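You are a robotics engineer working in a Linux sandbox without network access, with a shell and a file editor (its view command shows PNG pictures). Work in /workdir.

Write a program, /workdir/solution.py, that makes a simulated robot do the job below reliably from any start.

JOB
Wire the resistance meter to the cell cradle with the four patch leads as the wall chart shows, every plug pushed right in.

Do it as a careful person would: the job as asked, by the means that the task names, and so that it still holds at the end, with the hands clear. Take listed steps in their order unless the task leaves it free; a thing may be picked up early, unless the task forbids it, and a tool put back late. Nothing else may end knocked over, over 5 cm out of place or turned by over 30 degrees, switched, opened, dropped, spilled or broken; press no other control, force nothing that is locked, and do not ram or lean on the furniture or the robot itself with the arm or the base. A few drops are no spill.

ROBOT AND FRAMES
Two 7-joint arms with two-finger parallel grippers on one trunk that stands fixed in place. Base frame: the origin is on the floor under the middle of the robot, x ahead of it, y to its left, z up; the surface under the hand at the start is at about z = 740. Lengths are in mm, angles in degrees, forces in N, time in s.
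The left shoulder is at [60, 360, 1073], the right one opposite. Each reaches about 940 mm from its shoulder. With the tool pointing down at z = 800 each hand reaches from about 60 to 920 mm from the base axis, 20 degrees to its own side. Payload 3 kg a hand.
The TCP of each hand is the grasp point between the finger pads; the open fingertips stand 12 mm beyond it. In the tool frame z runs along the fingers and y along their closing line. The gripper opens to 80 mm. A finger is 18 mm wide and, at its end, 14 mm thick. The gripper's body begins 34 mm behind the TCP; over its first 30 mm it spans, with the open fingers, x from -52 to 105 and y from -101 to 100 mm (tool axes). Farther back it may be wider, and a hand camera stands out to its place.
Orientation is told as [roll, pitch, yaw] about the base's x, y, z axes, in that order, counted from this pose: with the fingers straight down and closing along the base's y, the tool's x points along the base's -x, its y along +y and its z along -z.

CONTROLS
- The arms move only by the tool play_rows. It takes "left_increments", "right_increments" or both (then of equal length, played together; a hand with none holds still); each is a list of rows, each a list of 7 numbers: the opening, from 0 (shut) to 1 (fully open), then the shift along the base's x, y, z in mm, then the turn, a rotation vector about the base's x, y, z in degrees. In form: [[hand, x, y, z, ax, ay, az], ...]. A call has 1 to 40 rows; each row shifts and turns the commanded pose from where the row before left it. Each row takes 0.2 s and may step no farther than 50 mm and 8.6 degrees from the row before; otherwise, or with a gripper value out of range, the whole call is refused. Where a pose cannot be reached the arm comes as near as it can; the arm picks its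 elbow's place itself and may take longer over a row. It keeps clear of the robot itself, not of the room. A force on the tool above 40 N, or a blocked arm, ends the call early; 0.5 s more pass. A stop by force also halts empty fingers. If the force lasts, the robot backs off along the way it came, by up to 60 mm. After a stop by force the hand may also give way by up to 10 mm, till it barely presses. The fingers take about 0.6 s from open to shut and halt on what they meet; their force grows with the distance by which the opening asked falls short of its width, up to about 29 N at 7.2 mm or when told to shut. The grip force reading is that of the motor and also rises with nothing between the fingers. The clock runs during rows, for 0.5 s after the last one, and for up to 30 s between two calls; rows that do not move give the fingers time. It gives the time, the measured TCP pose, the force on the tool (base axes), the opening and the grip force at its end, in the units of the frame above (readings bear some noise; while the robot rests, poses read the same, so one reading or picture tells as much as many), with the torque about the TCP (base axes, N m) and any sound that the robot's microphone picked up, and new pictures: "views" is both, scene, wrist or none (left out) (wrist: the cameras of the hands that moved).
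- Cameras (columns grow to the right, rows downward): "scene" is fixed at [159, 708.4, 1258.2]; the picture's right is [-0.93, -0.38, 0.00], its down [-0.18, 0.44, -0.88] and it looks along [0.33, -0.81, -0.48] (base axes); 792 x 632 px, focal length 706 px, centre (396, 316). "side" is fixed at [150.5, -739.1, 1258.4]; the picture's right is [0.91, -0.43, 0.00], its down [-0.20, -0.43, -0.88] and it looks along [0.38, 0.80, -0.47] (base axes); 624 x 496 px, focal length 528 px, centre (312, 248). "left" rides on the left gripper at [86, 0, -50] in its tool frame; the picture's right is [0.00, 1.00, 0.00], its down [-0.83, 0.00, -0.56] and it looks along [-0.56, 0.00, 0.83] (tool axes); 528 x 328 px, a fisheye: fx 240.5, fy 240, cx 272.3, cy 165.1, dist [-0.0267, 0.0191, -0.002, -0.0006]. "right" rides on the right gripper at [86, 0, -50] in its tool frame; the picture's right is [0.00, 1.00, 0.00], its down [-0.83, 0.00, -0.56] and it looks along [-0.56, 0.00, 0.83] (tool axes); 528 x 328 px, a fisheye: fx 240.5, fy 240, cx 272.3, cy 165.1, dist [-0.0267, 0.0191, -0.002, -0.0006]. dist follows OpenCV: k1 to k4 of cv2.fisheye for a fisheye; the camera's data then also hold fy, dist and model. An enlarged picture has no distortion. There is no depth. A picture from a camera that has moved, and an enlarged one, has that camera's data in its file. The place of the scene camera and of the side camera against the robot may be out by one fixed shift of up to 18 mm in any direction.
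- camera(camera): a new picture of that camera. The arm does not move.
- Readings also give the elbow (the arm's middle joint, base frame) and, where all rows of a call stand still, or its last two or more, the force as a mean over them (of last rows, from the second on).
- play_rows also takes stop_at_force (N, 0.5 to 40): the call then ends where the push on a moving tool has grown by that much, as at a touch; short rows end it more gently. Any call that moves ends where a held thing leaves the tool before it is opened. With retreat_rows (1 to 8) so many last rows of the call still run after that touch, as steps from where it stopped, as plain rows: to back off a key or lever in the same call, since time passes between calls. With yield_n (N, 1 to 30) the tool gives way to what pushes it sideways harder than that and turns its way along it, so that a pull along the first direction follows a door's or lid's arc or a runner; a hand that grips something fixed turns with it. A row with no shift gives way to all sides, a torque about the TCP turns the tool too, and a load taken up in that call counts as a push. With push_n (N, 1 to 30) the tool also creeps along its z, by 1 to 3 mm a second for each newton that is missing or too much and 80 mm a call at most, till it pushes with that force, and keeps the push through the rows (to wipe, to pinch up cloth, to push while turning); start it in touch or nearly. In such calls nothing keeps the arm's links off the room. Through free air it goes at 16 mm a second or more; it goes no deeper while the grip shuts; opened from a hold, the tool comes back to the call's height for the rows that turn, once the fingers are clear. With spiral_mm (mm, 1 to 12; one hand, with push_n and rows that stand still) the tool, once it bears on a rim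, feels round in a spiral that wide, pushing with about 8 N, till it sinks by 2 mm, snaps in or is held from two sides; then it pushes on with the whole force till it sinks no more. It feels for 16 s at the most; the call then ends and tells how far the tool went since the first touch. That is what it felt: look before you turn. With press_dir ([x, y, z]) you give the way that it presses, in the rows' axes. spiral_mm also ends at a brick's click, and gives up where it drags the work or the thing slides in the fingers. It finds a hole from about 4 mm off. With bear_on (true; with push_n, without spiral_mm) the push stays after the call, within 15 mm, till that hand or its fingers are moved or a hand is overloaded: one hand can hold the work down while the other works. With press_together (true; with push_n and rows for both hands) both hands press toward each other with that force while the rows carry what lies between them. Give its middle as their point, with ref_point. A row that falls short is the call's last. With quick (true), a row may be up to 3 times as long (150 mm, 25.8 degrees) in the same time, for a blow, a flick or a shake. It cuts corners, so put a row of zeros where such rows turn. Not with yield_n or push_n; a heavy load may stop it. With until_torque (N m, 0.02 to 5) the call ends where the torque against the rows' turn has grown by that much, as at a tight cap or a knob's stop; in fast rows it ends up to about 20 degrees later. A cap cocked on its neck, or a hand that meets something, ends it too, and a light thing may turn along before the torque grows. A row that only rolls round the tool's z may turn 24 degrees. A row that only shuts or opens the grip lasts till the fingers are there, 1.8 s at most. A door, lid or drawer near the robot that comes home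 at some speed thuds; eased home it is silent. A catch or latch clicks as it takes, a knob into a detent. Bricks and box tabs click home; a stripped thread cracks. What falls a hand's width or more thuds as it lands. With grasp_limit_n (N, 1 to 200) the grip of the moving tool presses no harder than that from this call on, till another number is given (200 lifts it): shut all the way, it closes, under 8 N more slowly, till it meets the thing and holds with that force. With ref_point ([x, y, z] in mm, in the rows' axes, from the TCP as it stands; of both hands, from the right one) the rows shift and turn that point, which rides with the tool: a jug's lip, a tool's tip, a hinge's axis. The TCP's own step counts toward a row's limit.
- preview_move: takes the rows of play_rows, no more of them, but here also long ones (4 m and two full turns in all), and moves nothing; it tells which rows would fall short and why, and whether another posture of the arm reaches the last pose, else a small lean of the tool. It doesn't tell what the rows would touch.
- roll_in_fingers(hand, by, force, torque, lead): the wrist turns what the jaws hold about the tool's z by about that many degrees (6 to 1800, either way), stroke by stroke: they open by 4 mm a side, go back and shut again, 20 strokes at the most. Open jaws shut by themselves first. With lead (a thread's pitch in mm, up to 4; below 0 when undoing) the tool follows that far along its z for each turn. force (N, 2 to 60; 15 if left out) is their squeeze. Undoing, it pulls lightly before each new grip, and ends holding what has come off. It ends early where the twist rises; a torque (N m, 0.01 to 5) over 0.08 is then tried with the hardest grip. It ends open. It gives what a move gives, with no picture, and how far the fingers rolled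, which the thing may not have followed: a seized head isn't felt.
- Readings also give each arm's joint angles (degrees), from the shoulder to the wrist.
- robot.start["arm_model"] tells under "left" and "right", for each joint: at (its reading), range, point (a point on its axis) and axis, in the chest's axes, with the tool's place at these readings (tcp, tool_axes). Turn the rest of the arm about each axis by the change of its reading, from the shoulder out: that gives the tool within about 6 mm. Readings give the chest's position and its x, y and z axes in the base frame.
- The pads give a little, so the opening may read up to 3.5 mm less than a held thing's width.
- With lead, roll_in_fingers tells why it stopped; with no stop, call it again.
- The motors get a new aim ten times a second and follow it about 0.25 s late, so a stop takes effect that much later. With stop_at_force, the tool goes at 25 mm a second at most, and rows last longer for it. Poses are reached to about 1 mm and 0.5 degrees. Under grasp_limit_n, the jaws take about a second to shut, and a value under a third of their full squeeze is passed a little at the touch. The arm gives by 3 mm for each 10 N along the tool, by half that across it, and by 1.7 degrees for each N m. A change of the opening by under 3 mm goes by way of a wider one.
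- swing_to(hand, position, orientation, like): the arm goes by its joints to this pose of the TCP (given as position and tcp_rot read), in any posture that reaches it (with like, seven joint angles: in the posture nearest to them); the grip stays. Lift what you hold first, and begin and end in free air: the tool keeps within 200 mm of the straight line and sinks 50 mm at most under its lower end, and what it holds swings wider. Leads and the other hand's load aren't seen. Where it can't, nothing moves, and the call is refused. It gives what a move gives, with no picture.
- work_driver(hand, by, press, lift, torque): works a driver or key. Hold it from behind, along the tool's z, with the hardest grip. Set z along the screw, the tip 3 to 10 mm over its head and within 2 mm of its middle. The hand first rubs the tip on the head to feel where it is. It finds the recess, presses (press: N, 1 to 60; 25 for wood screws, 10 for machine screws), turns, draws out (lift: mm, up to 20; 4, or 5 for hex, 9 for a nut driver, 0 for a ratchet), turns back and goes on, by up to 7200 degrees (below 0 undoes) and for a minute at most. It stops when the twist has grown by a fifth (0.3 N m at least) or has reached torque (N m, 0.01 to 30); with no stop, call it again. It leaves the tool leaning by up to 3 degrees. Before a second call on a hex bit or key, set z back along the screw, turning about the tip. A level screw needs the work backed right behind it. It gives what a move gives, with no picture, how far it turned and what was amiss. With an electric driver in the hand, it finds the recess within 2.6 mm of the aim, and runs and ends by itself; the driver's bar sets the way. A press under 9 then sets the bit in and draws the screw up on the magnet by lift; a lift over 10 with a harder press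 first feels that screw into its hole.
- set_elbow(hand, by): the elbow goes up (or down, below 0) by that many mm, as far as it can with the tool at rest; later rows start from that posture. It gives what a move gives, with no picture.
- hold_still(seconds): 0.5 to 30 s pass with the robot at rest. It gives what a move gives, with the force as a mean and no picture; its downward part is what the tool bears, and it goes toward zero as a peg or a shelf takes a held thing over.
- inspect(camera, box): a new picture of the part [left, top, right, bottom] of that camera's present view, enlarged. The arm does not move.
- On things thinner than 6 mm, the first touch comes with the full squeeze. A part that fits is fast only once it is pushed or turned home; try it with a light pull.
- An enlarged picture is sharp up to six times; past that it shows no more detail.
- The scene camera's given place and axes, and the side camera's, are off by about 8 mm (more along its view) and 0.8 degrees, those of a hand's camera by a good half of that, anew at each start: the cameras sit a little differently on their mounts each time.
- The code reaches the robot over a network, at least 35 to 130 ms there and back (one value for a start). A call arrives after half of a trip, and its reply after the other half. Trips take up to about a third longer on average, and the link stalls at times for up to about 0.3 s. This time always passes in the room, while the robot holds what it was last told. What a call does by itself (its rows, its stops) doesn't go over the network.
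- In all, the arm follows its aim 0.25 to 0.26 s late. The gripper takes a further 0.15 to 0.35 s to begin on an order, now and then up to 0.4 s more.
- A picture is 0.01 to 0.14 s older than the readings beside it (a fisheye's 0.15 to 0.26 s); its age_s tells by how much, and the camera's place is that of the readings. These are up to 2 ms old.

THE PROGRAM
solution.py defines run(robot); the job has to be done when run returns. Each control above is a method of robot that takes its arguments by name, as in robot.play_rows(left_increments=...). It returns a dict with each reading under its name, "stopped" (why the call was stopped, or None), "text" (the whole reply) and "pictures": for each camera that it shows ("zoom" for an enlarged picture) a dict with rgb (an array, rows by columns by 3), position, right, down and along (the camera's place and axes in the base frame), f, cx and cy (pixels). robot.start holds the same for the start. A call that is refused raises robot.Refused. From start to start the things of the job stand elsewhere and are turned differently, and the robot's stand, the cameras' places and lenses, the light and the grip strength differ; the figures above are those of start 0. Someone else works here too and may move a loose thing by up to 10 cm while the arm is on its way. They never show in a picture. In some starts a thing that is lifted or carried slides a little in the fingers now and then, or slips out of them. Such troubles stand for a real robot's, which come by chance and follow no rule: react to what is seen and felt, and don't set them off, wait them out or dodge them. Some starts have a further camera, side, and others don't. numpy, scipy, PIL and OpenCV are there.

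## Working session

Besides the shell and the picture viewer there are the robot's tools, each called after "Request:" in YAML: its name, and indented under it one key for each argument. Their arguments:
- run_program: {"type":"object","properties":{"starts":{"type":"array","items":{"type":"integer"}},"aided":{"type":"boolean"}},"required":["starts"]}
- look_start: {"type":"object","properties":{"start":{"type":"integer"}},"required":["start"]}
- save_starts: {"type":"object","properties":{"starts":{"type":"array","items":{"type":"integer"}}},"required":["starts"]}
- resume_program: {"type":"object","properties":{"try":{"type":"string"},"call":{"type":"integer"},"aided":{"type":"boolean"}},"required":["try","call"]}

Start 0 reads:
t: 0.0
left_position: [590.7, 154.3, 1129.1]
left_tcp_rot: [0.0, 0.0, 0.0]
left_wrist_force: [0.5, 0.5, -0.3]
left_torque: [0.01, 0.0, 0.0]
left_finger_gap: 80.1
left_finger_force: 0.1
left_joint angles: [14.2, 1.7, 7.1, 107.8, -0.2, 70.5, 21.4]
left_elbow: [143.6, 330.3, 1387.5]
right_position: [600.9, -317.2, 1095.8]
right_tcp_rot: [0.0, 0.0, 0.0]
right_wrist_force: [0.6, -0.8, 0.5]
right_torque: [0.0, 0.0, 0.01]
right_finger_gap: 80.1
right_finger_force: 0.1
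right_joint angles: [3.4, -1.9, 1.1, 117.1, 0.0, 64.8, 4.5]
right_elbow: [132.5, -353.8, 1395.5]
chest position: [-0.1, -0.1, 1073.0]
chest axes: [[1.0, 0.0004, 0.0], [-0.0004, 1.0, 0.0], [0.0, 0.0, 1.0]]
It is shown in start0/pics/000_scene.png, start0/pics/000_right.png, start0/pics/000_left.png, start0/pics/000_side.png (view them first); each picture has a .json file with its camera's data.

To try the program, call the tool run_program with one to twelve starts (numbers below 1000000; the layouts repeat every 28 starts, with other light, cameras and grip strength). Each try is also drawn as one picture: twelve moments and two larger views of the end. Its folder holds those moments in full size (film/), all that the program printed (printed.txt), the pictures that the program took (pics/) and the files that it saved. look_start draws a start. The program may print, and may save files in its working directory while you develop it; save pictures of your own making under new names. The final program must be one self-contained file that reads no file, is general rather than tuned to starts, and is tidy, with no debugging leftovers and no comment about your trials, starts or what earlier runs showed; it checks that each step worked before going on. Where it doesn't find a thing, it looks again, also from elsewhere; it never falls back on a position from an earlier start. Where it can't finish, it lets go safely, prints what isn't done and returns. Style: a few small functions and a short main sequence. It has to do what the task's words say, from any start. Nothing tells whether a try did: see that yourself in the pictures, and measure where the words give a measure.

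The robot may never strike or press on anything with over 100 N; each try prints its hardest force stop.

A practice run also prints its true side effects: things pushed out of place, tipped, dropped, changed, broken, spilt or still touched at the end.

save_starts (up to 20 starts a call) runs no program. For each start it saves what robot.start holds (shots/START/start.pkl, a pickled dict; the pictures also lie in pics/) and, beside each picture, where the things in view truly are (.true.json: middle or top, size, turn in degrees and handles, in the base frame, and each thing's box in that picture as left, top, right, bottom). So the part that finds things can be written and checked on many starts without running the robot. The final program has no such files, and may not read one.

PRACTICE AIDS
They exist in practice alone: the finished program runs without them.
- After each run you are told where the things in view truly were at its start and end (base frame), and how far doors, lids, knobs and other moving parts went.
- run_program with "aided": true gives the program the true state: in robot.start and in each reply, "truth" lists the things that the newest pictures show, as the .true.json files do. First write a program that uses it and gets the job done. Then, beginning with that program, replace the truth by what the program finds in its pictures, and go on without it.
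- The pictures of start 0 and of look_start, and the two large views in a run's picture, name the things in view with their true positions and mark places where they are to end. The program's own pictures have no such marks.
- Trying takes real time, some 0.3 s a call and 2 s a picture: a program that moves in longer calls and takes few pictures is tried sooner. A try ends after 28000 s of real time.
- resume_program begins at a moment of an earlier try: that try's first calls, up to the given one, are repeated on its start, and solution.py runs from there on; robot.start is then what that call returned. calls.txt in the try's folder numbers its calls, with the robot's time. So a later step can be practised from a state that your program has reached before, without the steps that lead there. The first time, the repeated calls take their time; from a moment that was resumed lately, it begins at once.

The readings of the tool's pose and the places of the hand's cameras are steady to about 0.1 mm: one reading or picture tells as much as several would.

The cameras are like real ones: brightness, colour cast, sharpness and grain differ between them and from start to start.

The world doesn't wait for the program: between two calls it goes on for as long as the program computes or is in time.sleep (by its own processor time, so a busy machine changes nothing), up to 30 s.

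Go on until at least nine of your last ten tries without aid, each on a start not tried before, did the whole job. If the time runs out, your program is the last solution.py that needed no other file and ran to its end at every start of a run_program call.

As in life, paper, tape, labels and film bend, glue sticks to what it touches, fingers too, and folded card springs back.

```bash
cd /workdir; ls -laR . | head -50; cat start0/pics/*.json; nproc; free -g; python3 -c "import cv2,scipy,numpy;print(cv2.__version__,scipy.__version__,numpy.__version__)"; pip list 2>/dev/null
```

```text
.:
total 16
drwxr-xr-x  4 agent agent 4096 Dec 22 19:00 .
drwxr-xr-x 22 root  root  4096 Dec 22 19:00 ..
drwxr-xr-x  2 agent agent 4096 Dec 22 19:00 pics
drwxr-xr-x  3 agent agent 4096 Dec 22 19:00 start0

./pics:
total 8
drwxr-xr-x 2 agent agent 4096 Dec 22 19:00 .
drwxr-xr-x 4 agent agent 4096 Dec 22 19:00 ..

./start0:
total 12
drwxr-xr-x 3 agent agent 4096 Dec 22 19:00 .
drwxr-xr-x 4 agent agent 4096 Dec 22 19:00 ..
drwxr-xr-x 2 agent agent 4096 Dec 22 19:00 pics

./start0/pics:
total 1620
drwxr-xr-x 2 agent agent   4096 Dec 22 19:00 .
drwxr-xr-x 3 agent agent   4096 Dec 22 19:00 ..
-rw-r--r-- 1 agent agent    270 Jan  1  1970 000_left.json
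-rw-r--r-- 1 agent agent 234041 Jan  1  1970 000_left.png
-rw-r--r-- 1 agent agent    269 Jan  1  1970 000_right.json
-rw-r--r-- 1 agent agent 243069 Jan  1  1970 000_right.png
-rw-r--r-- 1 agent agent    195 Jan  1  1970 000_scene.json
-rw-r--r-- 1 agent agent 679160 Jan  1  1970 000_scene.png
-rw-r--r-- 1 agent agent    196 Jan  1  1970 000_side.json
-rw-r--r-- 1 agent agent 467360 Jan  1  1970 000_side.png
{"position": [505.0, 153.0, 1179.7], "right": [-0.0008, 1.0, 0.0001], "down": [0.8265, 0.0006, 0.5631], "along": [0.5631, 0.0006, -0.8265], "f": 240.5, "cx": 272.3, "cy": 165.1, "fy": 240.0, "dist": [-0.0267, 0.0191, -0.002, -0.0006], "model": "fisheye", "age_s": 0.197}{"position": [514.9, -316.8, 1146.2], "right": [-0.0009, 1.0, -0.0], "down": [0.8263, 0.0008, 0.5633], "along": [0.5633, 0.0004, -0.8263], "f": 240.5, "cx": 272.3, "cy": 165.1, "fy": 240.0, "dist": [-0.0267, 0.0191, -0.002, -0.0006], "model": "fisheye", "age_s": 0.216}{"position": [159.0, 708.4, 1258.2], "right": [-0.9252, -0.3795, 0.0], "down": [-0.1809, 0.441, -0.8791], "along": [0.3336, -0.8133, -0.4766], "f": 705.8, "cx": 396.0, "cy": 316.0, "age_s": 0.07}{"position": [150.5, -739.1, 1258.4], "right": [0.9051, -0.4253, 0.0], "down": [-0.1998, -0.4252, -0.8828], "along": [0.3754, 0.799, -0.4698], "f": 528.0, "cx": 312.0, "cy": 248.0, "age_s": 0.079}2
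               total        used        free      shared  buff/cache   available
Mem:               3           0           3           0           0           3
Swap:              0           0           0
4.12.0 1.16.1 2.3.5
```

View /workdir/start0/pics/000_scene.png

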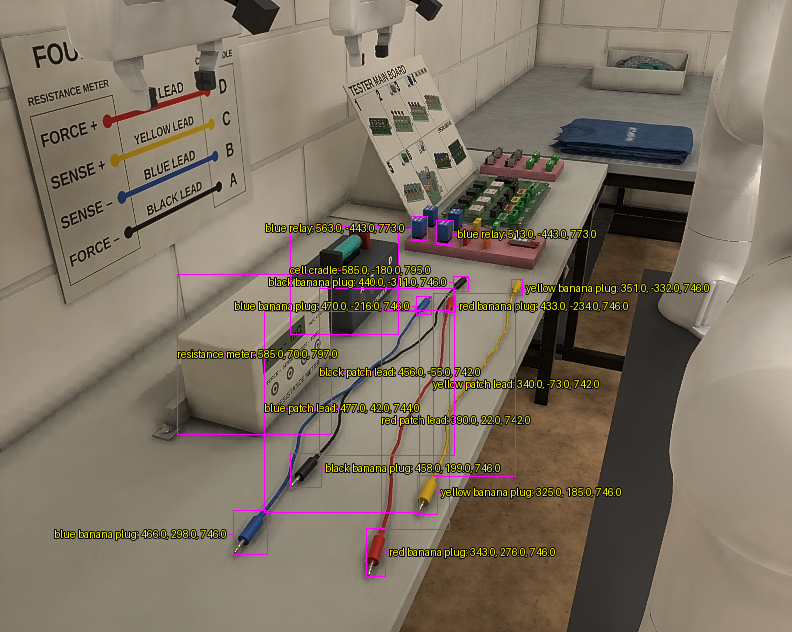

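View /workdir/start0/pics/000_right.png

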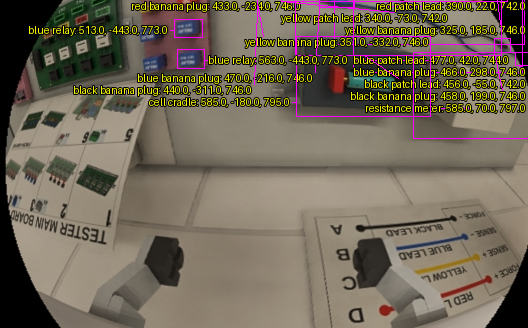

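View /workdir/start0/pics/000_left.png

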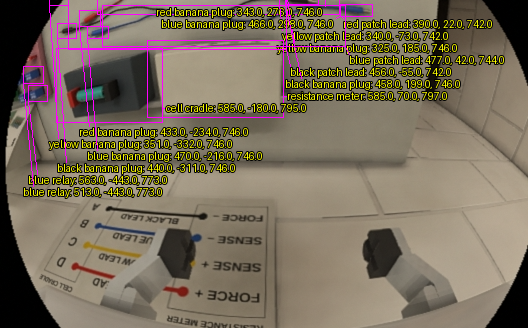

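View /workdir/start0/pics/000_side.png

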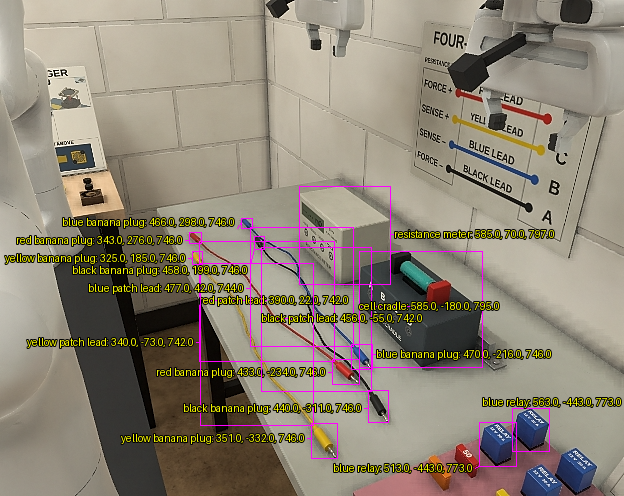

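Request:
save_starts:
  starts: [0,1,2,3,4,5,6,7,8,9,10,11,12,13,14,15,16,17,18,19]

```text
shots/0: start.pkl, pics/000_scene.true.json, pics/000_right.true.json, pics/000_left.true.json, pics/000_side.true.json
shots/1: start.pkl, pics/000_scene.true.json, pics/000_right.true.json, pics/000_left.true.json, pics/000_side.true.json
shots/2: start.pkl, pics/000_scene.true.json, pics/000_right.true.json, pics/000_left.true.json, pics/000_side.true.json
shots/3: start.pkl, pics/000_scene.true.json, pics/000_right.true.json, pics/000_left.true.json, pics/000_side.true.json
shots/4: start.pkl, pics/000_scene.true.json, pics/000_right.true.json, pics/000_left.true.json, pics/000_side.true.json
shots/5: start.pkl, pics/000_scene.true.json, pics/000_right.true.json, pics/000_left.true.json, pics/000_side.true.json
shots/6: start.pkl, pics/000_scene.true.json, pics/000_right.true.json, pics/000_left.true.json, pics/000_side.true.json
shots/7: start.pkl, pics/000_scene.true.json, pics/000_right.true.json, pics/000_left.true.json, pics/000_side.true.json
shots/8: start.pkl, pics/000_scene.true.json, pics/000_right.true.json, pics/000_left.true.json, pics/000_side.true.json
shots/9: start.pkl, pics/000_scene.true.json, pics/000_right.true.json, pics/000_left.true.json, pics/000_side.true.json
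shots/10: start.pkl, pics/000_scene.true.json, pics/000_right.true.json, pics/000_left.true.json, pics/000_side.true.json
shots/11: start.pkl, pics/000_scene.true.json, pics/000_right.true.json, pics/000_left.true.json, pics/000_side.true.json
shots/12: start.pkl, pics/000_scene.true.json, pics/000_right.true.json, pics/000_left.true.json, pics/000_side.true.json
shots/13: start.pkl, pics/000_scene.true.json, pics/000_right.true.json, pics/000_left.true.json, pics/000_side.true.json
shots/14: start.pkl, pics/000_scene.true.json, pics/000_right.true.json, pics/000_left.true.json, pics/000_side.true.json
shots/15: start.pkl, pics/000_scene.true.json, pics/000_right.true.json, pics/000_left.true.json, pics/000_side.true.json
shots/16: start.pkl, pics/000_scene.true.json, pics/000_right.true.json, pics/000_left.true.json, pics/000_side.true.json
shots/17: start.pkl, pics/000_scene.true.json, pics/000_right.true.json, pics/000_left.true.json, pics/000_side.true.json
shots/18: start.pkl, pics/000_scene.true.json, pics/000_right.true.json, pics/000_left.true.json, pics/000_side.true.json
shots/19: start.pkl, pics/000_scene.true.json, pics/000_right.true.json, pics/000_left.true.json, pics/000_side.true.json
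```

```bash
cd /workdir; ls -R shots/0 shots/1; cat shots/0/pics/000_scene.true.json; python3 -c "
import pickle
s=pickle.load(open('shots/0/start.pkl','rb'))
for k,v in s.items():
    if k=='pictures':
        for n,p in v.items(): print(n,{a:(b if a!='rgb' else b.shape) for a,b in p.items()})
    else: print(k,repr(v))
"
```

```text
shots/0:
pics
start.pkl

shots/0/pics:
000_left.json
000_left.png
000_left.true.json
000_right.json
000_right.png
000_right.true.json
000_scene.json
000_scene.png
000_scene.true.json
000_side.json
000_side.png
000_side.true.json

shots/1:
pics
start.pkl

shots/1/pics:
000_left.json
000_left.png
000_left.true.json
000_right.json
000_right.png
000_right.true.json
000_scene.json
000_scene.png
000_scene.true.json
000_side.json
000_side.png
000_side.true.json
{"time_s": 0.0, "things": [{"name": "red patch lead", "centre": [390.0, 22.0, 742.0], "corners": [[348.0, 249.0, 746.0], [429.0, -207.0, 746.0], [429.0, -207.0, 746.0], [348.0, 249.0, 746.0]], "top_z": 746.0, "box": [381, 310, 449, 529]}, {"name": "red banana plug", "centre": [343.0, 276.0, 746.0], "size": [12.0, 12.0, 54.0], "yaw": 10.0, "tilt": 90, "foot_top_z": [738.0, 753.0], "box": [366, 528, 385, 576]}, {"name": "red banana plug", "centre": [433.0, -234.0, 746.0], "size": [12.0, 12.0, 54.0], "yaw": 10.0, "tilt": 90, "foot_top_z": [738.0, 753.0], "box": [445, 295, 455, 312]}, {"name": "yellow patch lead", "centre": [340.0, -73.0, 742.0], "corners": [[326.0, 158.0, 746.0], [349.0, -305.0, 746.0], [349.0, -305.0, 746.0], [326.0, 158.0, 746.0]], "top_z": 746.0, "box": [433, 293, 515, 476]}, {"name": "yellow banana plug", "centre": [325.0, 185.0, 746.0], "size": [12.0, 12.0, 54.0], "yaw": 3.0, "tilt": 90, "foot_top_z": [738.0, 753.0], "box": [417, 475, 437, 514]}, {"name": "yellow banana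 plug", "centre": [351.0, -332.0, 746.0], "size": [12.0, 12.0, 54.0], "yaw": 3.0, "tilt": 90, "foot_top_z": [738.0, 753.0], "box": [511, 279, 522, 295]}, {"name": "blue patch lead", "centre": [477.0, 42.0, 744.0], "corners": [[466.0, 271.0, 746.0], [470.0, -189.0, 746.0], [470.0, -189.0, 746.0], [466.0, 271.0, 746.0]], "top_z": 746.0, "box": [264, 311, 419, 512]}, {"name": "blue banana plug", "centre": [466.0, 298.0, 746.0], "size": [12.0, 12.0, 54.0], "yaw": 2.0, "tilt": 90, "foot_top_z": [738.0, 753.0], "box": [233, 510, 267, 554]}, {"name": "blue banana plug", "centre": [470.0, -216.0, 746.0], "size": [12.0, 12.0, 54.0], "yaw": -1.0, "tilt": 90, "foot_top_z": [738.0, 753.0], "box": [416, 296, 431, 314]}, {"name": "black patch lead", "centre": [456.0, -55.0, 742.0], "corners": [[444.0, -284.0, 746.0], [444.0, -284.0, 746.0], [457.0, 172.0, 746.0], [457.0, 172.0, 746.0]], "top_z": 746.0, "box": [319, 288, 454, 455]}, {"name": "black banana plug", "centre": [458.0, 199.0, 746.0], "size": [12.0, 12.0, 54.0], "yaw": -3.0, "tilt": 90, "foot_top_z": [738.0, 753.0], "box": [290, 453, 321, 487]}, {"name": "black banana plug", "centre": [440.0, -311.0, 746.0], "size": [12.0, 12.0, 54.0], "yaw": -8.0, "tilt": 90, "foot_top_z": [738.0, 753.0], "box": [453, 276, 468, 291]}, {"name": "resistance meter", "centre": [585.0, 70.0, 797.0], "size": [184.0, 100.0, 115.0], "yaw": -90.0, "tilt": 0, "foot_top_z": [740.0, 855.0], "box": [177, 274, 331, 434]}, {"name": "cell cradle", "centre": [585.0, -180.0, 795.0], "size": [184.0, 100.0, 110.0], "yaw": -90.0, "tilt": 0, "foot_top_z": [740.0, 850.0], "box": [290, 226, 398, 334]}, {"name": "blue relay", "centre": [563.0, -443.0, 773.0], "size": [28.0, 22.0, 42.0], "yaw": -90.0, "tilt": 0, "foot_top_z": [752.0, 794.0], "box": [411, 216, 427, 240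]}, {"name": "blue relay", "centre": [513.0, -443.0, 773.0], "size": [28.0, 22.0, 42.0], "yaw": -90.0, "tilt": 0, "foot_top_z": [752.0, 794.0], "box": [436, 220, 453, 244]}]}stopped None
text 't: 0.0\nleft_position: [590.7, 154.3, 1129.1]\nleft_tcp_rot: [0.0, 0.0, 0.0]\nleft_wrist_force: [0.5, 0.5, -0.3]\nleft_torque: [0.01, 0.0, 0.0]\nleft_finger_gap: 80.1\nleft_finger_force: 0.1\nleft_joint angles: [14.2, 1.7, 7.1, 107.8, -0.2, 70.5, 21.4]\nleft_elbow: [143.6, 330.3, 1387.5]\nright_position: [600.9, -317.2, 1095.8]\nright_tcp_rot: [0.0, 0.0, 0.0]\nright_wrist_force: [0.6, -0.8, 0.5]\nright_torque: [0.0, 0.0, 0.01]\nright_finger_gap: 80.1\nright_finger_force: 0.1\nright_joint angles: [3.4, -1.9, 1.1, 117.1, 0.0, 64.8, 4.5]\nright_elbow: [132.5, -353.8, 1395.5]\nchest position: [-0.1, -0.1, 1073.0]\nchest axes: [[1.0, 0.0004, 0.0], [-0.0004, 1.0, 0.0], [0.0, 0.0, 1.0]]'
t 0.0
left_position [590.7, 154.3, 1129.1]
left_tcp_rot [0.0, 0.0, 0.0]
left_wrist_force [0.5, 0.5, -0.3]
left_torque [0.01, 0.0, 0.0]
left_finger_gap 80.1
left_finger_force 0.1
left_joint angles [14.2, 1.7, 7.1, 107.8, -0.2, 70.5, 21.4]
left_elbow [143.6, 330.3, 1387.5]
right_position [600.9, -317.2, 1095.8]
right_tcp_rot [0.0, 0.0, 0.0]
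right_wrist_force [0.6, -0.8, 0.5]
right_torque [0.0, 0.0, 0.01]
right_finger_gap 80.1
right_finger_force 0.1
right_joint angles [3.4, -1.9, 1.1, 117.1, 0.0, 64.8, 4.5]
right_elbow [132.5, -353.8, 1395.5]
chest position [-0.1, -0.1, 1073.0]
chest axes [[1.0, 0.0004, 0.0], [-0.0004, 1.0, 0.0], [0.0, 0.0, 1.0]]
scene {'position': array([ 159. ,  708.4, 1258.2]), 'right': array([-0.9252, -0.3795,  0.    ]), 'down': array([-0.1809,  0.441 , -0.8791]), 'along': array([ 0.3336, -0.8133, -0.4766]), 'f': 705.8, 'cx': 396.0, 'cy': 316.0, 'age_s': 0.07, 'rgb': (632, 792, 3)}
right {'position': array([ 514.9, -316.8, 1146.2]), 'right': array([-9.e-04,  1.e+00, -0.e+00]), 'down': array([8.263e-01, 8.000e-04, 5.633e-01]), 'along': array([ 5.633e-01,  4.000e-04, -8.263e-01]), 'f': 240.5, 'cx': 272.3, 'cy': 165.1, 'fy': 240.0, 'dist': array([-0.0267,  0.0191, -0.002 , -0.0006]), 'model': 'fisheye', 'age_s': 0.216, 'rgb': (328, 528, 3)}
left {'position': array([ 505. ,  153. , 1179.7]), 'right': array([-8.e-04,  1.e+00,  1.e-04]), 'down': array([8.265e-01, 6.000e-04, 5.631e-01]), 'along': array([ 5.631e-01,  6.000e-04, -8.265e-01]), 'f': 240.5, 'cx': 272.3, 'cy': 165.1, 'fy': 240.0, 'dist': array([-0.0267,  0.0191, -0.002 , -0.0006]), 'model': 'fisheye', 'age_s': 0.197, 'rgb': (328, 528, 3)}
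side {'position': array([ 150.5, -739.1, 1258.4]), 'right': array([ 0.9051, -0.4253,  0.    ]), 'down': array([-0.1998, -0.4252, -0.8828]), 'along': array([ 0.3754,  0.799 , -0.4698]), 'f': 528.0, 'cx': 312.0, 'cy': 248.0, 'age_s': 0.079, 'rgb': (496, 624, 3)}
arm_model {'left': {'at': [14.18, 1.7, 7.12, 107.81, -0.22, 70.51, 21.39], 'range': [[-164.0, 164.0], [-99.0, 99.0], [-164.0, 164.0], [6.0, 174.0], [-164.0, 164.0], [-33.0, 179.0], [-209.0, 119.0]], 'point': [[60.0, 360.0, 0.0], [60.0, 360.0, 0.0], [69.1, 357.7, 315.9], [145.9, 327.7, 313.4], [508.8, 186.1, 263.0], [508.8, 186.1, 263.0], [590.7, 154.1, 156.0]], 'axis': [[0.0, 0.0, -1.0], [0.245, 0.9695, 0.0], [-0.0288, 0.0073, -0.9996], [0.3632, 0.9317, -0.0037], [-0.8778, 0.3435, 0.3338], [0.3644, 0.9313, 0.0], [0.0001, 0.0, 1.0]], 'slides': [False, False, False, False, False, False, False], 'tcp': [590.7, 154.1, 56.0], 'tool_axes': [[-1.0, -0.0004, 0.0001], [-0.0004, 1.0, 0.0], [-0.0001, 0.0, -1.0]]}, 'right': {'at': [3.4, -1.9, 1.1, 117.07, 0.04, 64.83, 4.45], 'range': [[-164.0, 164.0], [-99.0, 99.0], [-164.0, 164.0], [6.0, 174.0], [-164.0, 164.0], [-33.0, 179.0], [-209.0, 119.0]], 'point': [[60.0, -360.0, 0.0], [60.0, -360.0, 0.0], [49.5, -360.6, 315.8], [131.7, -354.2, 318.6], [513.2, -324.2, 229.9], [513.2, -324.2, 229.9], [600.9, -317.4, 122.9]], 'axis': [[0.0, 0.0, 1.0], [-0.0593, 0.9982, 0.0], [-0.0331, -0.002, 0.9995], [-0.0784, 0.9969, -0.0006], [0.9022, 0.0706, -0.4254], [-0.0781, 0.997, 0.0], [-0.0001, 0.0, -1.0]], 'slides': [False, False, False, False, False, False, False], 'tcp': [600.9, -317.4, 22.9], 'tool_axes': [[-1.0, -0.0004, 0.0001], [-0.0004, 1.0, 0.0], [-0.0001, 0.0, -1.0]]}}
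```

```bash
cd /workdir; cat > /tmp/m.py <<'E'
import pickle,json,numpy as np,cv2
ims=[]
for i in range(20):
    s=pickle.load(open(f'shots/{i}/start.pkl','rb'))
    print(i,[k for k in s if isinstance(s[k],dict) and 'rgb' in s[k]],s['left_position'],s['left_tcp_rot'],s['right_position'],s['right_tcp_rot'],s['chest position'],s['scene']['position'],s['scene']['f'],s['scene']['rgb'].shape,s['left']['f'],s['left']['rgb'].shape)
    t=json.load(open(f'shots/{i}/pics/000_scene.true.json'))['things']
    for x in t:
        if 'plug' in x['name']: print('    ',x['name'][:6],x['centre'],x['yaw'],end='')
        elif 'lead' not in x['name']: print('\n    ',x['name'],x['centre'],x.get('yaw'),x.get('size'),end='')
    print()
    im=cv2.resize(s['scene']['rgb'],(660,527),interpolation=cv2.INTER_AREA).copy()
    cv2.putText(im,str(i),(5,520),0,1,(255,0,0),2)
    ims.append(im)
for k in range(0,20,6):
    a=ims[k:k+6]; a+= [np.zeros_like(ims[0])]*(6-len(a))
    cv2.imwrite(f'/tmp/mont{k//6}.png',np.vstack([np.hstack(a[:3]),np.hstack(a[3:])])[:,:,::-1])
E
python3 /tmp/m.py
```

```text
Traceback (most recent call last):
  File "/tmp/m.py", line 5, in <module>
    print(i,[k for k in s if isinstance(s[k],dict) and 'rgb' in s[k]],s['left_position'],s['left_tcp_rot'],s['right_position'],s['right_tcp_rot'],s['chest position'],s['scene']['position'],s['scene']['f'],s['scene']['rgb'].shape,s['left']['f'],s['left']['rgb'].shape)
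                                                                                                                                                                      ~^^^^^^^^^
KeyError: 'scene'
```

View /tmp/mont0.png

```text
The path /tmp/mont0.png does not exist. Please provide a valid path.
```

View /tmp/mont1.png

```text
The path /tmp/mont1.png does not exist. Please provide a valid path.
```

```bash
cd /workdir; sed -i "s/print(i,\[k for.*/P=s['pictures']; print(i,list(P),s['left_position'],s['left_tcp_rot'],s['right_position'],s['right_tcp_rot'],s['chest position'],P['scene']['position'],P['scene']['f'],P['scene']['rgb'].shape,P['left']['f'],P['left']['rgb'].shape)/; s/s\['scene'\]\['rgb'\]/P['scene']['rgb']/" /tmp/m.py; python3 /tmp/m.py
```

```text
0 ['scene', 'right', 'left', 'side'] [590.7, 154.3, 1129.1] [0.0, 0.0, 0.0] [600.9, -317.2, 1095.8] [0.0, 0.0, 0.0] [-0.1, -0.1, 1073.0] [ 159.   708.4 1258.2] 705.8 (632, 792, 3) 240.5 (328, 528, 3)
     red ba [343.0, 276.0, 746.0] 10.0     red ba [433.0, -234.0, 746.0] 10.0     yellow [325.0, 185.0, 746.0] 3.0     yellow [351.0, -332.0, 746.0] 3.0     blue b [466.0, 298.0, 746.0] 2.0     blue b [470.0, -216.0, 746.0] -1.0     black  [458.0, 199.0, 746.0] -3.0     black  [440.0, -311.0, 746.0] -8.0
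     resistance meter [585.0, 70.0, 797.0] -90.0 [184.0, 100.0, 115.0]
     cell cradle [585.0, -180.0, 795.0] -90.0 [184.0, 100.0, 110.0]
     blue relay [563.0, -443.0, 773.0] -90.0 [28.0, 22.0, 42.0]
     blue relay [513.0, -443.0, 773.0] -90.0 [28.0, 22.0, 42.0]
1 ['scene', 'right', 'left', 'side'] [610.4, 157.6, 1117.3] [0.0, 0.0, 0.0] [568.9, -265.0, 1133.6] [0.0, 0.0, 0.0] [0.2, 0.0, 1072.8] [ 194.5 -838.9 1072.2] 735.5 (632, 792, 3) 240.5 (328, 528, 3)
     red ba [396.0, 271.0, 746.0] 6.0     red ba [476.0, -237.0, 746.0] 17.0     yellow [279.0, 259.0, 746.0] 1.0     yellow [291.0, -259.0, 746.0] 1.0     blue b [461.0, 160.0, 746.0] -2.0     blue b [445.0, -357.0, 746.0] -2.0     black  [293.0, 174.0, 746.0] 9.0     black  [349.0, -341.0, 746.0] 6.0
     resistance meter [535.0, 70.0, 797.0] -90.0 [184.0, 100.0, 115.0]
     cell cradle [535.0, -180.0, 795.0] -90.0 [184.0, 100.0, 110.0]
     blue relay [513.0, -443.0, 773.0] -90.0 [28.0, 22.0, 42.0]
     blue relay [463.0, -443.0, 773.0] -90.0 [28.0, 22.0, 42.0]
2 ['scene', 'right', 'left', 'side'] [577.4, 230.5, 1119.8] [0.0, 0.0, 0.0] [602.2, -159.4, 1029.6] [0.0, 0.0, 0.0] [-0.0, 0.1, 1073.1] [  87.6 -698.1 1251.5] 687.7 (632, 792, 3) 240.5 (328, 528, 3)
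     red ba [304.0, 327.0, 746.0] -1.0     red ba [380.0, -178.0, 746.0] -14.0     yellow [296.0, 243.0, 746.0] 0.0     yellow [289.0, -275.0, 746.0] -1.0     blue b [443.0, 212.0, 746.0] -3.0     blue b [415.0, -306.0, 746.0] -3.0     black  [378.0, 316.0, 746.0] -5.0     black  [265.0, -186.0, 746.0] 163.0
     cell cradle [516.0, -117.0, 795.0] -90.0 [184.0, 100.0, 110.0]
     resistance meter [535.0, 120.0, 797.0] -90.0 [184.0, 100.0, 115.0]
     blue relay [513.0, -393.0, 773.0] -90.0 [28.0, 22.0, 42.0]
     blue relay [463.0, -393.0, 773.0] -90.0 [28.0, 22.0, 42.0]
3 ['scene', 'right', 'left', 'side'] [559.9, 153.8, 1065.4] [0.0, 0.0, 0.0] [551.3, -309.4, 1104.8] [0.0, 0.0, 0.0] [-0.0, 0.0, 1072.9] [  93.4 -784.1 1142.1] 756.9 (632, 792, 3) 240.5 (328, 528, 3)
     red ba [380.0, 173.0, 746.0] -4.0     red ba [463.0, -334.0, 746.0] -169.0     yellow [426.0, 270.0, 746.0] 2.0     yellow [403.0, -241.0, 746.0] 7.0     blue b [443.0, 197.0, 746.0] 7.0     blue b [430.0, -298.0, 746.0] 14.0     black  [343.0, 190.0, 746.0] 0.0     black  [346.0, -328.0, 746.0] 0.0
     resistance meter [535.0, 70.0, 797.0] -90.0 [184.0, 100.0, 115.0]
     cell cradle [535.0, -180.0, 795.0] -90.0 [184.0, 100.0, 110.0]
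     blue relay [513.0, -443.0, 773.0] -90.0 [28.0, 22.0, 42.0]
     blue relay [463.0, -443.0, 773.0] -90.0 [28.0, 22.0, 42.0]
4 ['scene', 'right', 'left', 'side'] [553.7, 233.2, 1044.1] [0.0, 0.0, 0.0] [460.5, -257.6, 1075.2] [0.0, 0.0, 0.0] [0.1, 0.1, 1073.1] [ 101.3 -795.7 1082.2] 841.2 (632, 792, 3) 240.5 (328, 528, 3)
     red ba [388.0, 168.0, 746.0] 1.0     red ba [399.0, -348.0, 746.0] -178.0     yellow [296.0, 233.0, 746.0] 2.0     yellow [317.0, -285.0, 746.0] 2.0     blue b [414.0, 240.0, 746.0] -3.0     blue b [410.0, -273.0, 746.0] 1.0     black  [466.0, 302.0, 746.0] -10.0     black  [350.0, -201.0, 746.0] -13.0
     resistance meter [535.0, 70.0, 797.0] -90.0 [184.0, 100.0, 115.0]
     cell cradle [535.0, -180.0, 795.0] -90.0 [184.0, 100.0, 110.0]
     blue relay [463.0, -443.0, 773.0] -90.0 [28.0, 22.0, 42.0]
     blue relay [513.0, -443.0, 773.0] -90.0 [28.0, 22.0, 42.0]
5 ['scene', 'right', 'left', 'side'] [526.5, 186.4, 1124.7] [0.0, 0.0, 0.0] [478.9, -283.2, 1078.4] [0.0, 0.0, 0.0] [-0.1, -0.0, 1072.9] [  69.2 -779.1 1092.2] 815.9 (632, 792, 3) 240.5 (328, 528, 3)
     red ba [470.0, 275.0, 746.0] -2.0     red ba [453.0, -243.0, 746.0] -2.0     yellow [381.0, 306.0, 746.0] -1.0     yellow [283.0, -194.0, 746.0] -12.0     blue b [298.0, 233.0, 746.0] 12.0     blue b [412.0, -272.0, 746.0] 13.0     black  [409.0, 170.0, 746.0] 2.0     black  [427.0, -347.0, 746.0] 2.0
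     cell cradle [535.0, -180.0, 795.0] -90.0 [184.0, 100.0, 110.0]
     blue relay [463.0, -443.0, 773.0] -90.0 [28.0, 22.0, 42.0]
     blue relay [513.0, -443.0, 773.0] -90.0 [28.0, 22.0, 42.0]
     resistance meter [535.0, 70.0, 797.0] -90.0 [184.0, 100.0, 115.0]
6 ['scene', 'right', 'left', 'side'] [596.8, 229.4, 1138.2] [0.0, 0.0, 0.0] [588.6, -272.0, 1113.3] [0.0, 0.0, 0.0] [0.1, -0.1, 1073.0] [  70.4 -620.6 1429.4] 663.1 (632, 792, 3) 240.5 (328, 528, 3)
     red ba [398.0, 187.0, 746.0] 0.0     red ba [399.0, -331.0, 746.0] 0.0     yellow [384.0, 274.0, 746.0] -7.0     yellow [313.0, -233.0, 746.0] -13.0     blue b [539.0, 304.0, 746.0] -10.0     blue b [450.0, -207.0, 746.0] -10.0     black  [335.0, 199.0, 746.0] -2.0     black  [321.0, -316.0, 746.0] -3.0
     cell cradle [535.0, -180.0, 795.0] -90.0 [184.0, 100.0, 110.0]
     resistance meter [535.0, 70.0, 798.0] -90.0 [184.0, 100.0, 115.0]
     blue relay [513.0, -443.0, 773.0] -90.0 [28.0, 22.0, 42.0]
     blue relay [463.0, -443.0, 773.0] -90.0 [28.0, 22.0, 42.0]
7 ['scene', 'right', 'left', 'side'] [500.4, 174.8, 1048.4] [0.0, 0.0, 0.0] [541.0, -303.8, 1114.5] [0.0, 0.0, 0.0] [0.0, 0.0, 1073.1] [ 221.5  790.1 1141.4] 768.4 (632, 792, 3) 240.5 (328, 528, 3)
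     red ba [499.0, 283.0, 746.0] -12.0     red ba [380.0, -219.0, 746.0] -13.0     yellow [406.0, 313.0, 746.0] -9.0     yellow [321.0, -198.0, 746.0] -9.0     blue b [454.0, 318.0, 746.0] 2.0     blue b [456.0, -186.0, 746.0] -22.0     black  [442.0, 168.0, 746.0] 6.0     black  [456.0, -342.0, 746.0] 0.0
     resistance meter [535.0, 70.0, 797.0] -90.0 [184.0, 100.0, 115.0]
     cell cradle [535.0, -180.0, 795.0] -90.0 [184.0, 100.0, 110.0]
     blue relay [513.0, -443.0, 773.0] -90.0 [28.0, 22.0, 42.0]
     blue relay [463.0, -443.0, 773.0] -90.0 [28.0, 22.0, 42.0]
8 ['scene', 'right', 'left', 'side'] [547.2, 303.2, 1138.7] [0.0, 0.0, 0.0] [566.7, -166.9, 1089.2] [0.0, 0.0, 0.0] [-0.1, 0.2, 1073.2] [ 249.1 -753.4 1235.4] 666.2 (632, 792, 3) 240.5 (328, 528, 3)
     red ba [416.0, 328.0, 746.0] -4.0     red ba [380.0, -189.0, 746.0] -4.0     yellow [283.0, 314.0, 746.0] -1.0     yellow [275.0, -204.0, 746.0] -1.0     blue b [433.0, 232.0, 746.0] 7.0     blue b [496.0, -281.0, 746.0] 14.0     black  [342.0, 220.0, 746.0] 1.0     black  [352.0, -297.0, 746.0] 1.0
     cell cradle [502.0, -118.0, 795.0] -81.0 [184.0, 100.0, 110.0]
     resistance meter [535.0, 120.0, 797.0] -90.0 [184.0, 100.0, 115.0]
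     blue relay [513.0, -393.0, 773.0] -90.0 [28.0, 22.0, 42.0]
     blue relay [463.0, -393.0, 773.0] -90.0 [28.0, 22.0, 42.0]
9 ['scene', 'right', 'left', 'side'] [581.2, 283.5, 1076.9] [0.0, 0.0, 0.0] [642.3, -225.5, 1053.6] [0.0, 0.0, 0.0] [0.0, -0.2, 1073.1] [ 242.4 -588.6 1390.6] 741.5 (632, 792, 3) 240.5 (328, 528, 3)
     red ba [502.0, 306.0, 746.0] -1.0     red ba [489.0, -206.0, 746.0] 1.0     yellow [398.0, 321.0, 746.0] 3.0     yellow [421.0, -196.0, 746.0] 3.0     blue b [555.0, 371.0, 746.0] 0.0     blue b [557.0, -147.0, 746.0] 0.0     black  [439.0, 281.0, 746.0] 12.0     black  [554.0, -225.0, 746.0] 12.0
     blue relay [613.0, -343.0, 773.0] -90.0 [28.0, 22.0, 42.0]
     resistance meter [635.0, 170.0, 797.0] -90.0 [184.0, 100.0, 115.0]
     cell cradle [635.0, -80.0, 795.0] -90.0 [184.0, 100.0, 110.0]
     blue relay [563.0, -343.0, 773.0] -90.0 [28.0, 22.0, 42.0]
10 ['scene', 'right', 'left', 'side'] [549.2, 196.3, 1042.1] [0.0, 0.0, 0.0] [625.3, -286.2, 1092.7] [0.0, 0.0, 0.0] [-0.2, -0.0, 1073.0] [ 242.8 -814.9 1130.5] 689.5 (632, 792, 3) 240.5 (328, 528, 3)
     red ba [385.0, 284.0, 746.0] 2.0     red ba [404.0, -234.0, 746.0] 2.0     yellow [291.0, 271.0, 746.0] 2.0     yellow [312.0, -246.0, 746.0] 2.0     blue b [449.0, 229.0, 746.0] -1.0     blue b [436.0, -289.0, 746.0] -1.0     black  [336.0, 289.0, 746.0] 4.0     black  [371.0, -228.0, 746.0] 4.0
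     resistance meter [535.0, 70.0, 797.0] -90.0 [184.0, 100.0, 115.0]
     cell cradle [534.0, -186.0, 795.0] -90.0 [184.0, 100.0, 110.0]
     blue relay [513.0, -443.0, 773.0] -90.0 [28.0, 22.0, 42.0]
     blue relay [463.0, -443.0, 773.0] -90.0 [28.0, 22.0, 42.0]
11 ['scene', 'right', 'left', 'side'] [554.4, 193.7, 1132.0] [0.0, 0.0, 0.0] [569.4, -293.5, 1046.6] [0.0, 0.0, 0.0] [-0.0, 0.0, 1073.0] [ 157.3  772.  1080.7] 765.5 (632, 792, 3) 240.5 (328, 528, 3)
     red ba [342.0, 274.0, 746.0] 3.0     red ba [371.0, -243.0, 746.0] 3.0     yellow [275.0, 182.0, 746.0] 1.0     yellow [285.0, -336.0, 746.0] 1.0     blue b [486.0, 293.0, 746.0] -8.0     blue b [414.0, -220.0, 746.0] -8.0     black  [492.0, 220.0, 747.0] 11.0     black  [448.0, -296.0, 746.0] -5.0
     cell cradle [514.0, -152.0, 795.0] -90.0 [184.0, 100.0, 110.0]
     blue relay [513.0, -443.0, 773.0] -90.0 [28.0, 22.0, 42.0]
     blue relay [463.0, -443.0, 773.0] -90.0 [28.0, 22.0, 42.0]
     red blade fuse [420.0, -443.0, 765.0] -90.0 [29.0, 9.0, 34.0]
12 ['scene', 'right', 'left', 'side'] [542.1, 326.2, 1076.5] [0.0, 0.0, 0.0] [610.5, -94.8, 1126.1] [0.0, 0.0, 0.0] [0.1, -0.0, 1073.0] [  77.2 -622.  1278.6] 660.8 (632, 792, 3) 240.5 (328, 528, 3)
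     red ba [324.0, 393.0, 746.0] 7.0     red ba [387.0, -121.0, 746.0] 7.0     yellow [277.0, 282.0, 746.0] 1.0     yellow [286.0, -236.0, 746.0] 1.0     blue b [451.0, 282.0, 746.0] 2.0     blue b [472.0, -235.0, 746.0] 3.0     black  [420.0, 323.0, 746.0] -1.0     black  [409.0, -195.0, 746.0] -1.0
     resistance meter [535.0, 170.0, 797.0] -90.0 [184.0, 100.0, 115.0]
     cell cradle [499.0, -58.0, 795.0] -95.0 [184.0, 100.0, 110.0]
     blue relay [513.0, -343.0, 773.0] -90.0 [28.0, 22.0, 42.0]
13 ['scene', 'right', 'left', 'side'] [475.7, 214.9, 1106.3] [0.0, 0.0, 0.1] [542.2, -223.1, 1033.6] [0.0, 0.0, 0.0] [0.0, 0.1, 1073.0] [  52.1  714.2 1203.2] 765.0 (632, 792, 3) 240.5 (328, 528, 3)
     red ba [425.0, 329.0, 746.0] -5.0     red ba [383.0, -187.0, 746.0] -5.0     yellow [369.0, 325.0, 746.0] -10.0     yellow [300.0, -174.0, 746.0] 6.0     blue b [435.0, 199.0, 746.0] -2.0     blue b [419.0, -319.0, 746.0] -2.0     black  [282.0, 225.0, 746.0] 8.0     black  [354.0, -289.0, 746.0] 8.0
     cell cradle [500.0, -129.0, 795.0] -91.0 [184.0, 100.0, 110.0]
     blue relay [513.0, -393.0, 773.0] -90.0 [28.0, 22.0, 42.0]
     blue relay [463.0, -393.0, 773.0] -90.0 [28.0, 22.0, 42.0]
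     resistance meter [535.0, 120.0, 797.0] -90.0 [184.0, 100.0, 115.0]
14 ['scene', 'right', 'left', 'side'] [590.0, 199.3, 1052.4] [0.0, 0.0, 0.0] [517.6, -240.8, 1056.0] [0.0, 0.0, 0.1] [0.1, 0.1, 1073.0] [  27.9 -651.9 1348. ] 685.3 (632, 792, 3) 240.5 (328, 528, 3)
     red ba [416.0, 281.0, 746.0] -4.0     red ba [384.0, -236.0, 746.0] -4.0     yellow [333.0, 307.0, 746.0] -5.0     yellow [288.0, -209.0, 746.0] -5.0     blue b [431.0, 196.0, 746.0] -4.0     blue b [397.0, -321.0, 746.0] -4.0     black  [364.0, 211.0, 746.0] -8.0     black  [291.0, -302.0, 746.0] -8.0
     cell cradle [508.0, -175.0, 795.0] -89.0 [184.0, 100.0, 110.0]
     resistance meter [535.0, 70.0, 797.0] -90.0 [184.0, 100.0, 115.0]
     blue relay [513.0, -443.0, 773.0] -90.0 [28.0, 22.0, 42.0]
     blue relay [463.0, -443.0, 773.0] -90.0 [28.0, 22.0, 42.0]
15 ['scene', 'right', 'left', 'side'] [660.7, 221.6, 1094.5] [0.0, 0.0, 0.0] [453.7, -276.3, 1043.0] [0.0, 0.0, 0.0] [0.1, -0.2, 1072.9] [ 193.7 -817.6 1088.4] 712.4 (632, 792, 3) 240.5 (328, 528, 3)
     red ba [389.0, 191.0, 746.0] -1.0     red ba [391.0, -325.0, 746.0] 0.0     yellow [293.0, 272.0, 746.0] 3.0     yellow [318.0, -245.0, 746.0] 3.0     blue b [395.0, 335.0, 746.0] 3.0     blue b [418.0, -179.0, 746.0] 2.0     black  [339.0, 162.0, 746.0] 1.0     black  [346.0, -356.0, 746.0] 1.0
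     cell cradle [535.0, -180.0, 795.0] -90.0 [184.0, 100.0, 110.0]
     blue relay [463.0, -443.0, 773.0] -90.0 [28.0, 22.0, 42.0]
     blue relay [513.0, -443.0, 773.0] -90.0 [28.0, 22.0, 42.0]
     red blade fuse [420.0, -443.0, 765.0] -90.0 [29.0, 9.0, 34.0]
16 ['scene', 'right', 'left', 'side'] [498.0, 178.7, 1050.6] [0.0, 0.0, 0.0] [469.6, -271.3, 1059.0] [0.0, 0.0, 0.0] [-0.0, -0.1, 1073.0] [ 123.4 -786.4 1192.7] 712.5 (632, 792, 3) 240.5 (328, 528, 3)
     red ba [402.0, 268.0, 746.0] -1.0     red ba [394.0, -249.0, 746.0] -1.0     yellow [285.0, 193.0, 746.0] 1.0     yellow [296.0, -325.0, 746.0] 1.0     blue b [430.0, 163.0, 746.0] 6.0     blue b [486.0, -352.0, 746.0] 6.0     black  [330.0, 244.0, 746.0] 1.0     black  [340.0, -274.0, 746.0] 1.0
     resistance meter [535.0, 70.0, 797.0] -90.0 [184.0, 100.0, 115.0]
     cell cradle [509.0, -147.0, 795.0] -92.0 [184.0, 100.0, 110.0]
     blue relay [463.0, -443.0, 773.0] -90.0 [28.0, 22.0, 42.0]
     blue relay [513.0, -443.0, 773.0] -90.0 [28.0, 22.0, 42.0]
17 ['scene', 'right', 'left', 'side'] [597.5, 246.3, 1067.0] [0.0, 0.0, 0.0] [566.8, -161.3, 1043.4] [0.0, 0.0, 0.0] [-0.1, 0.0, 1072.9] [ 185.5  629.3 1512.1] 758.7 (632, 792, 3) 240.5 (328, 528, 3)
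     red ba [442.0, 344.0, 746.0] -5.0     red ba [396.0, -172.0, 746.0] -5.0     yellow [397.0, 373.0, 746.0] -9.0     yellow [320.0, -133.0, 746.0] -1.0     blue b [400.0, 183.0, 746.0] 27.0     blue b [499.0, -318.0, 746.0] 6.0     black  [338.0, 249.0, 746.0] -1.0     black  [306.0, -248.0, 746.0] 17.0
     cell cradle [493.0, -127.0, 795.0] -90.0 [184.0, 100.0, 110.0]
     resistance meter [535.0, 120.0, 797.0] -90.0 [184.0, 100.0, 115.0]
     blue relay [513.0, -393.0, 773.0] -90.0 [28.0, 22.0, 42.0]
     blue relay [463.0, -393.0, 773.0] -90.0 [28.0, 22.0, 42.0]
18 ['scene', 'right', 'left', 'side'] [603.1, 203.2, 1048.0] [0.0, 0.0, 0.0] [593.5, -364.1, 1082.9] [0.0, 0.0, 0.0] [-0.2, -0.1, 1072.8] [  78.9 -774.8 1160.7] 790.2 (632, 792, 3) 240.5 (328, 528, 3)
     red ba [336.0, 308.0, 746.0] -2.0     red ba [374.0, -191.0, 746.0] -8.0     yellow [278.0, 261.0, 746.0] 1.0     yellow [290.0, -257.0, 746.0] 1.0     blue b [425.0, 161.0, 746.0] 13.0     blue b [542.0, -343.0, 746.0] 19.0     black  [415.0, 299.0, 746.0] -9.0     black  [334.0, -211.0, 746.0] -5.0
     resistance meter [535.0, 70.0, 797.0] -90.0 [184.0, 100.0, 115.0]
     blue relay [513.0, -443.0, 773.0] -90.0 [28.0, 22.0, 42.0]
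     blue relay [463.0, -443.0, 773.0] -90.0 [28.0, 22.0, 42.0]
     blue relay [513.0, -507.0, 773.0] -90.0 [28.0, 22.0, 42.0]
19 ['scene', 'right', 'left', 'side'] [558.4, 173.3, 1054.4] [0.0, 0.0, 0.0] [498.4, -211.7, 1060.3] [0.0, 0.0, 0.0] [-0.1, -0.1, 1073.1] [  -20.9 -1231.3  1887.5] 868.2 (632, 792, 3) 240.5 (328, 528, 3)
     red ba [377.0, 299.0, 746.0] 3.0     red ba [407.0, -218.0, 746.0] 3.0     yellow [306.0, 252.0, 746.0] 3.0     yellow [326.0, -246.0, 746.0] 1.0     blue b [456.0, 176.0, 746.0] -3.0     blue b [425.0, -341.0, 746.0] -3.0     black  [355.0, 184.0, 746.0] -7.0     black  [292.0, -329.0, 746.0] -6.0
     resistance meter [535.0, 70.0, 797.0] -90.0 [184.0, 100.0, 115.0]
     cell cradle [535.0, -180.0, 795.0] -90.0 [184.0, 100.0, 110.0]
     blue relay [513.0, -443.0, 773.0] -90.0 [28.0, 22.0, 42.0]
     blue relay [463.0, -443.0, 773.0] -90.0 [28.0, 22.0, 42.0]
```

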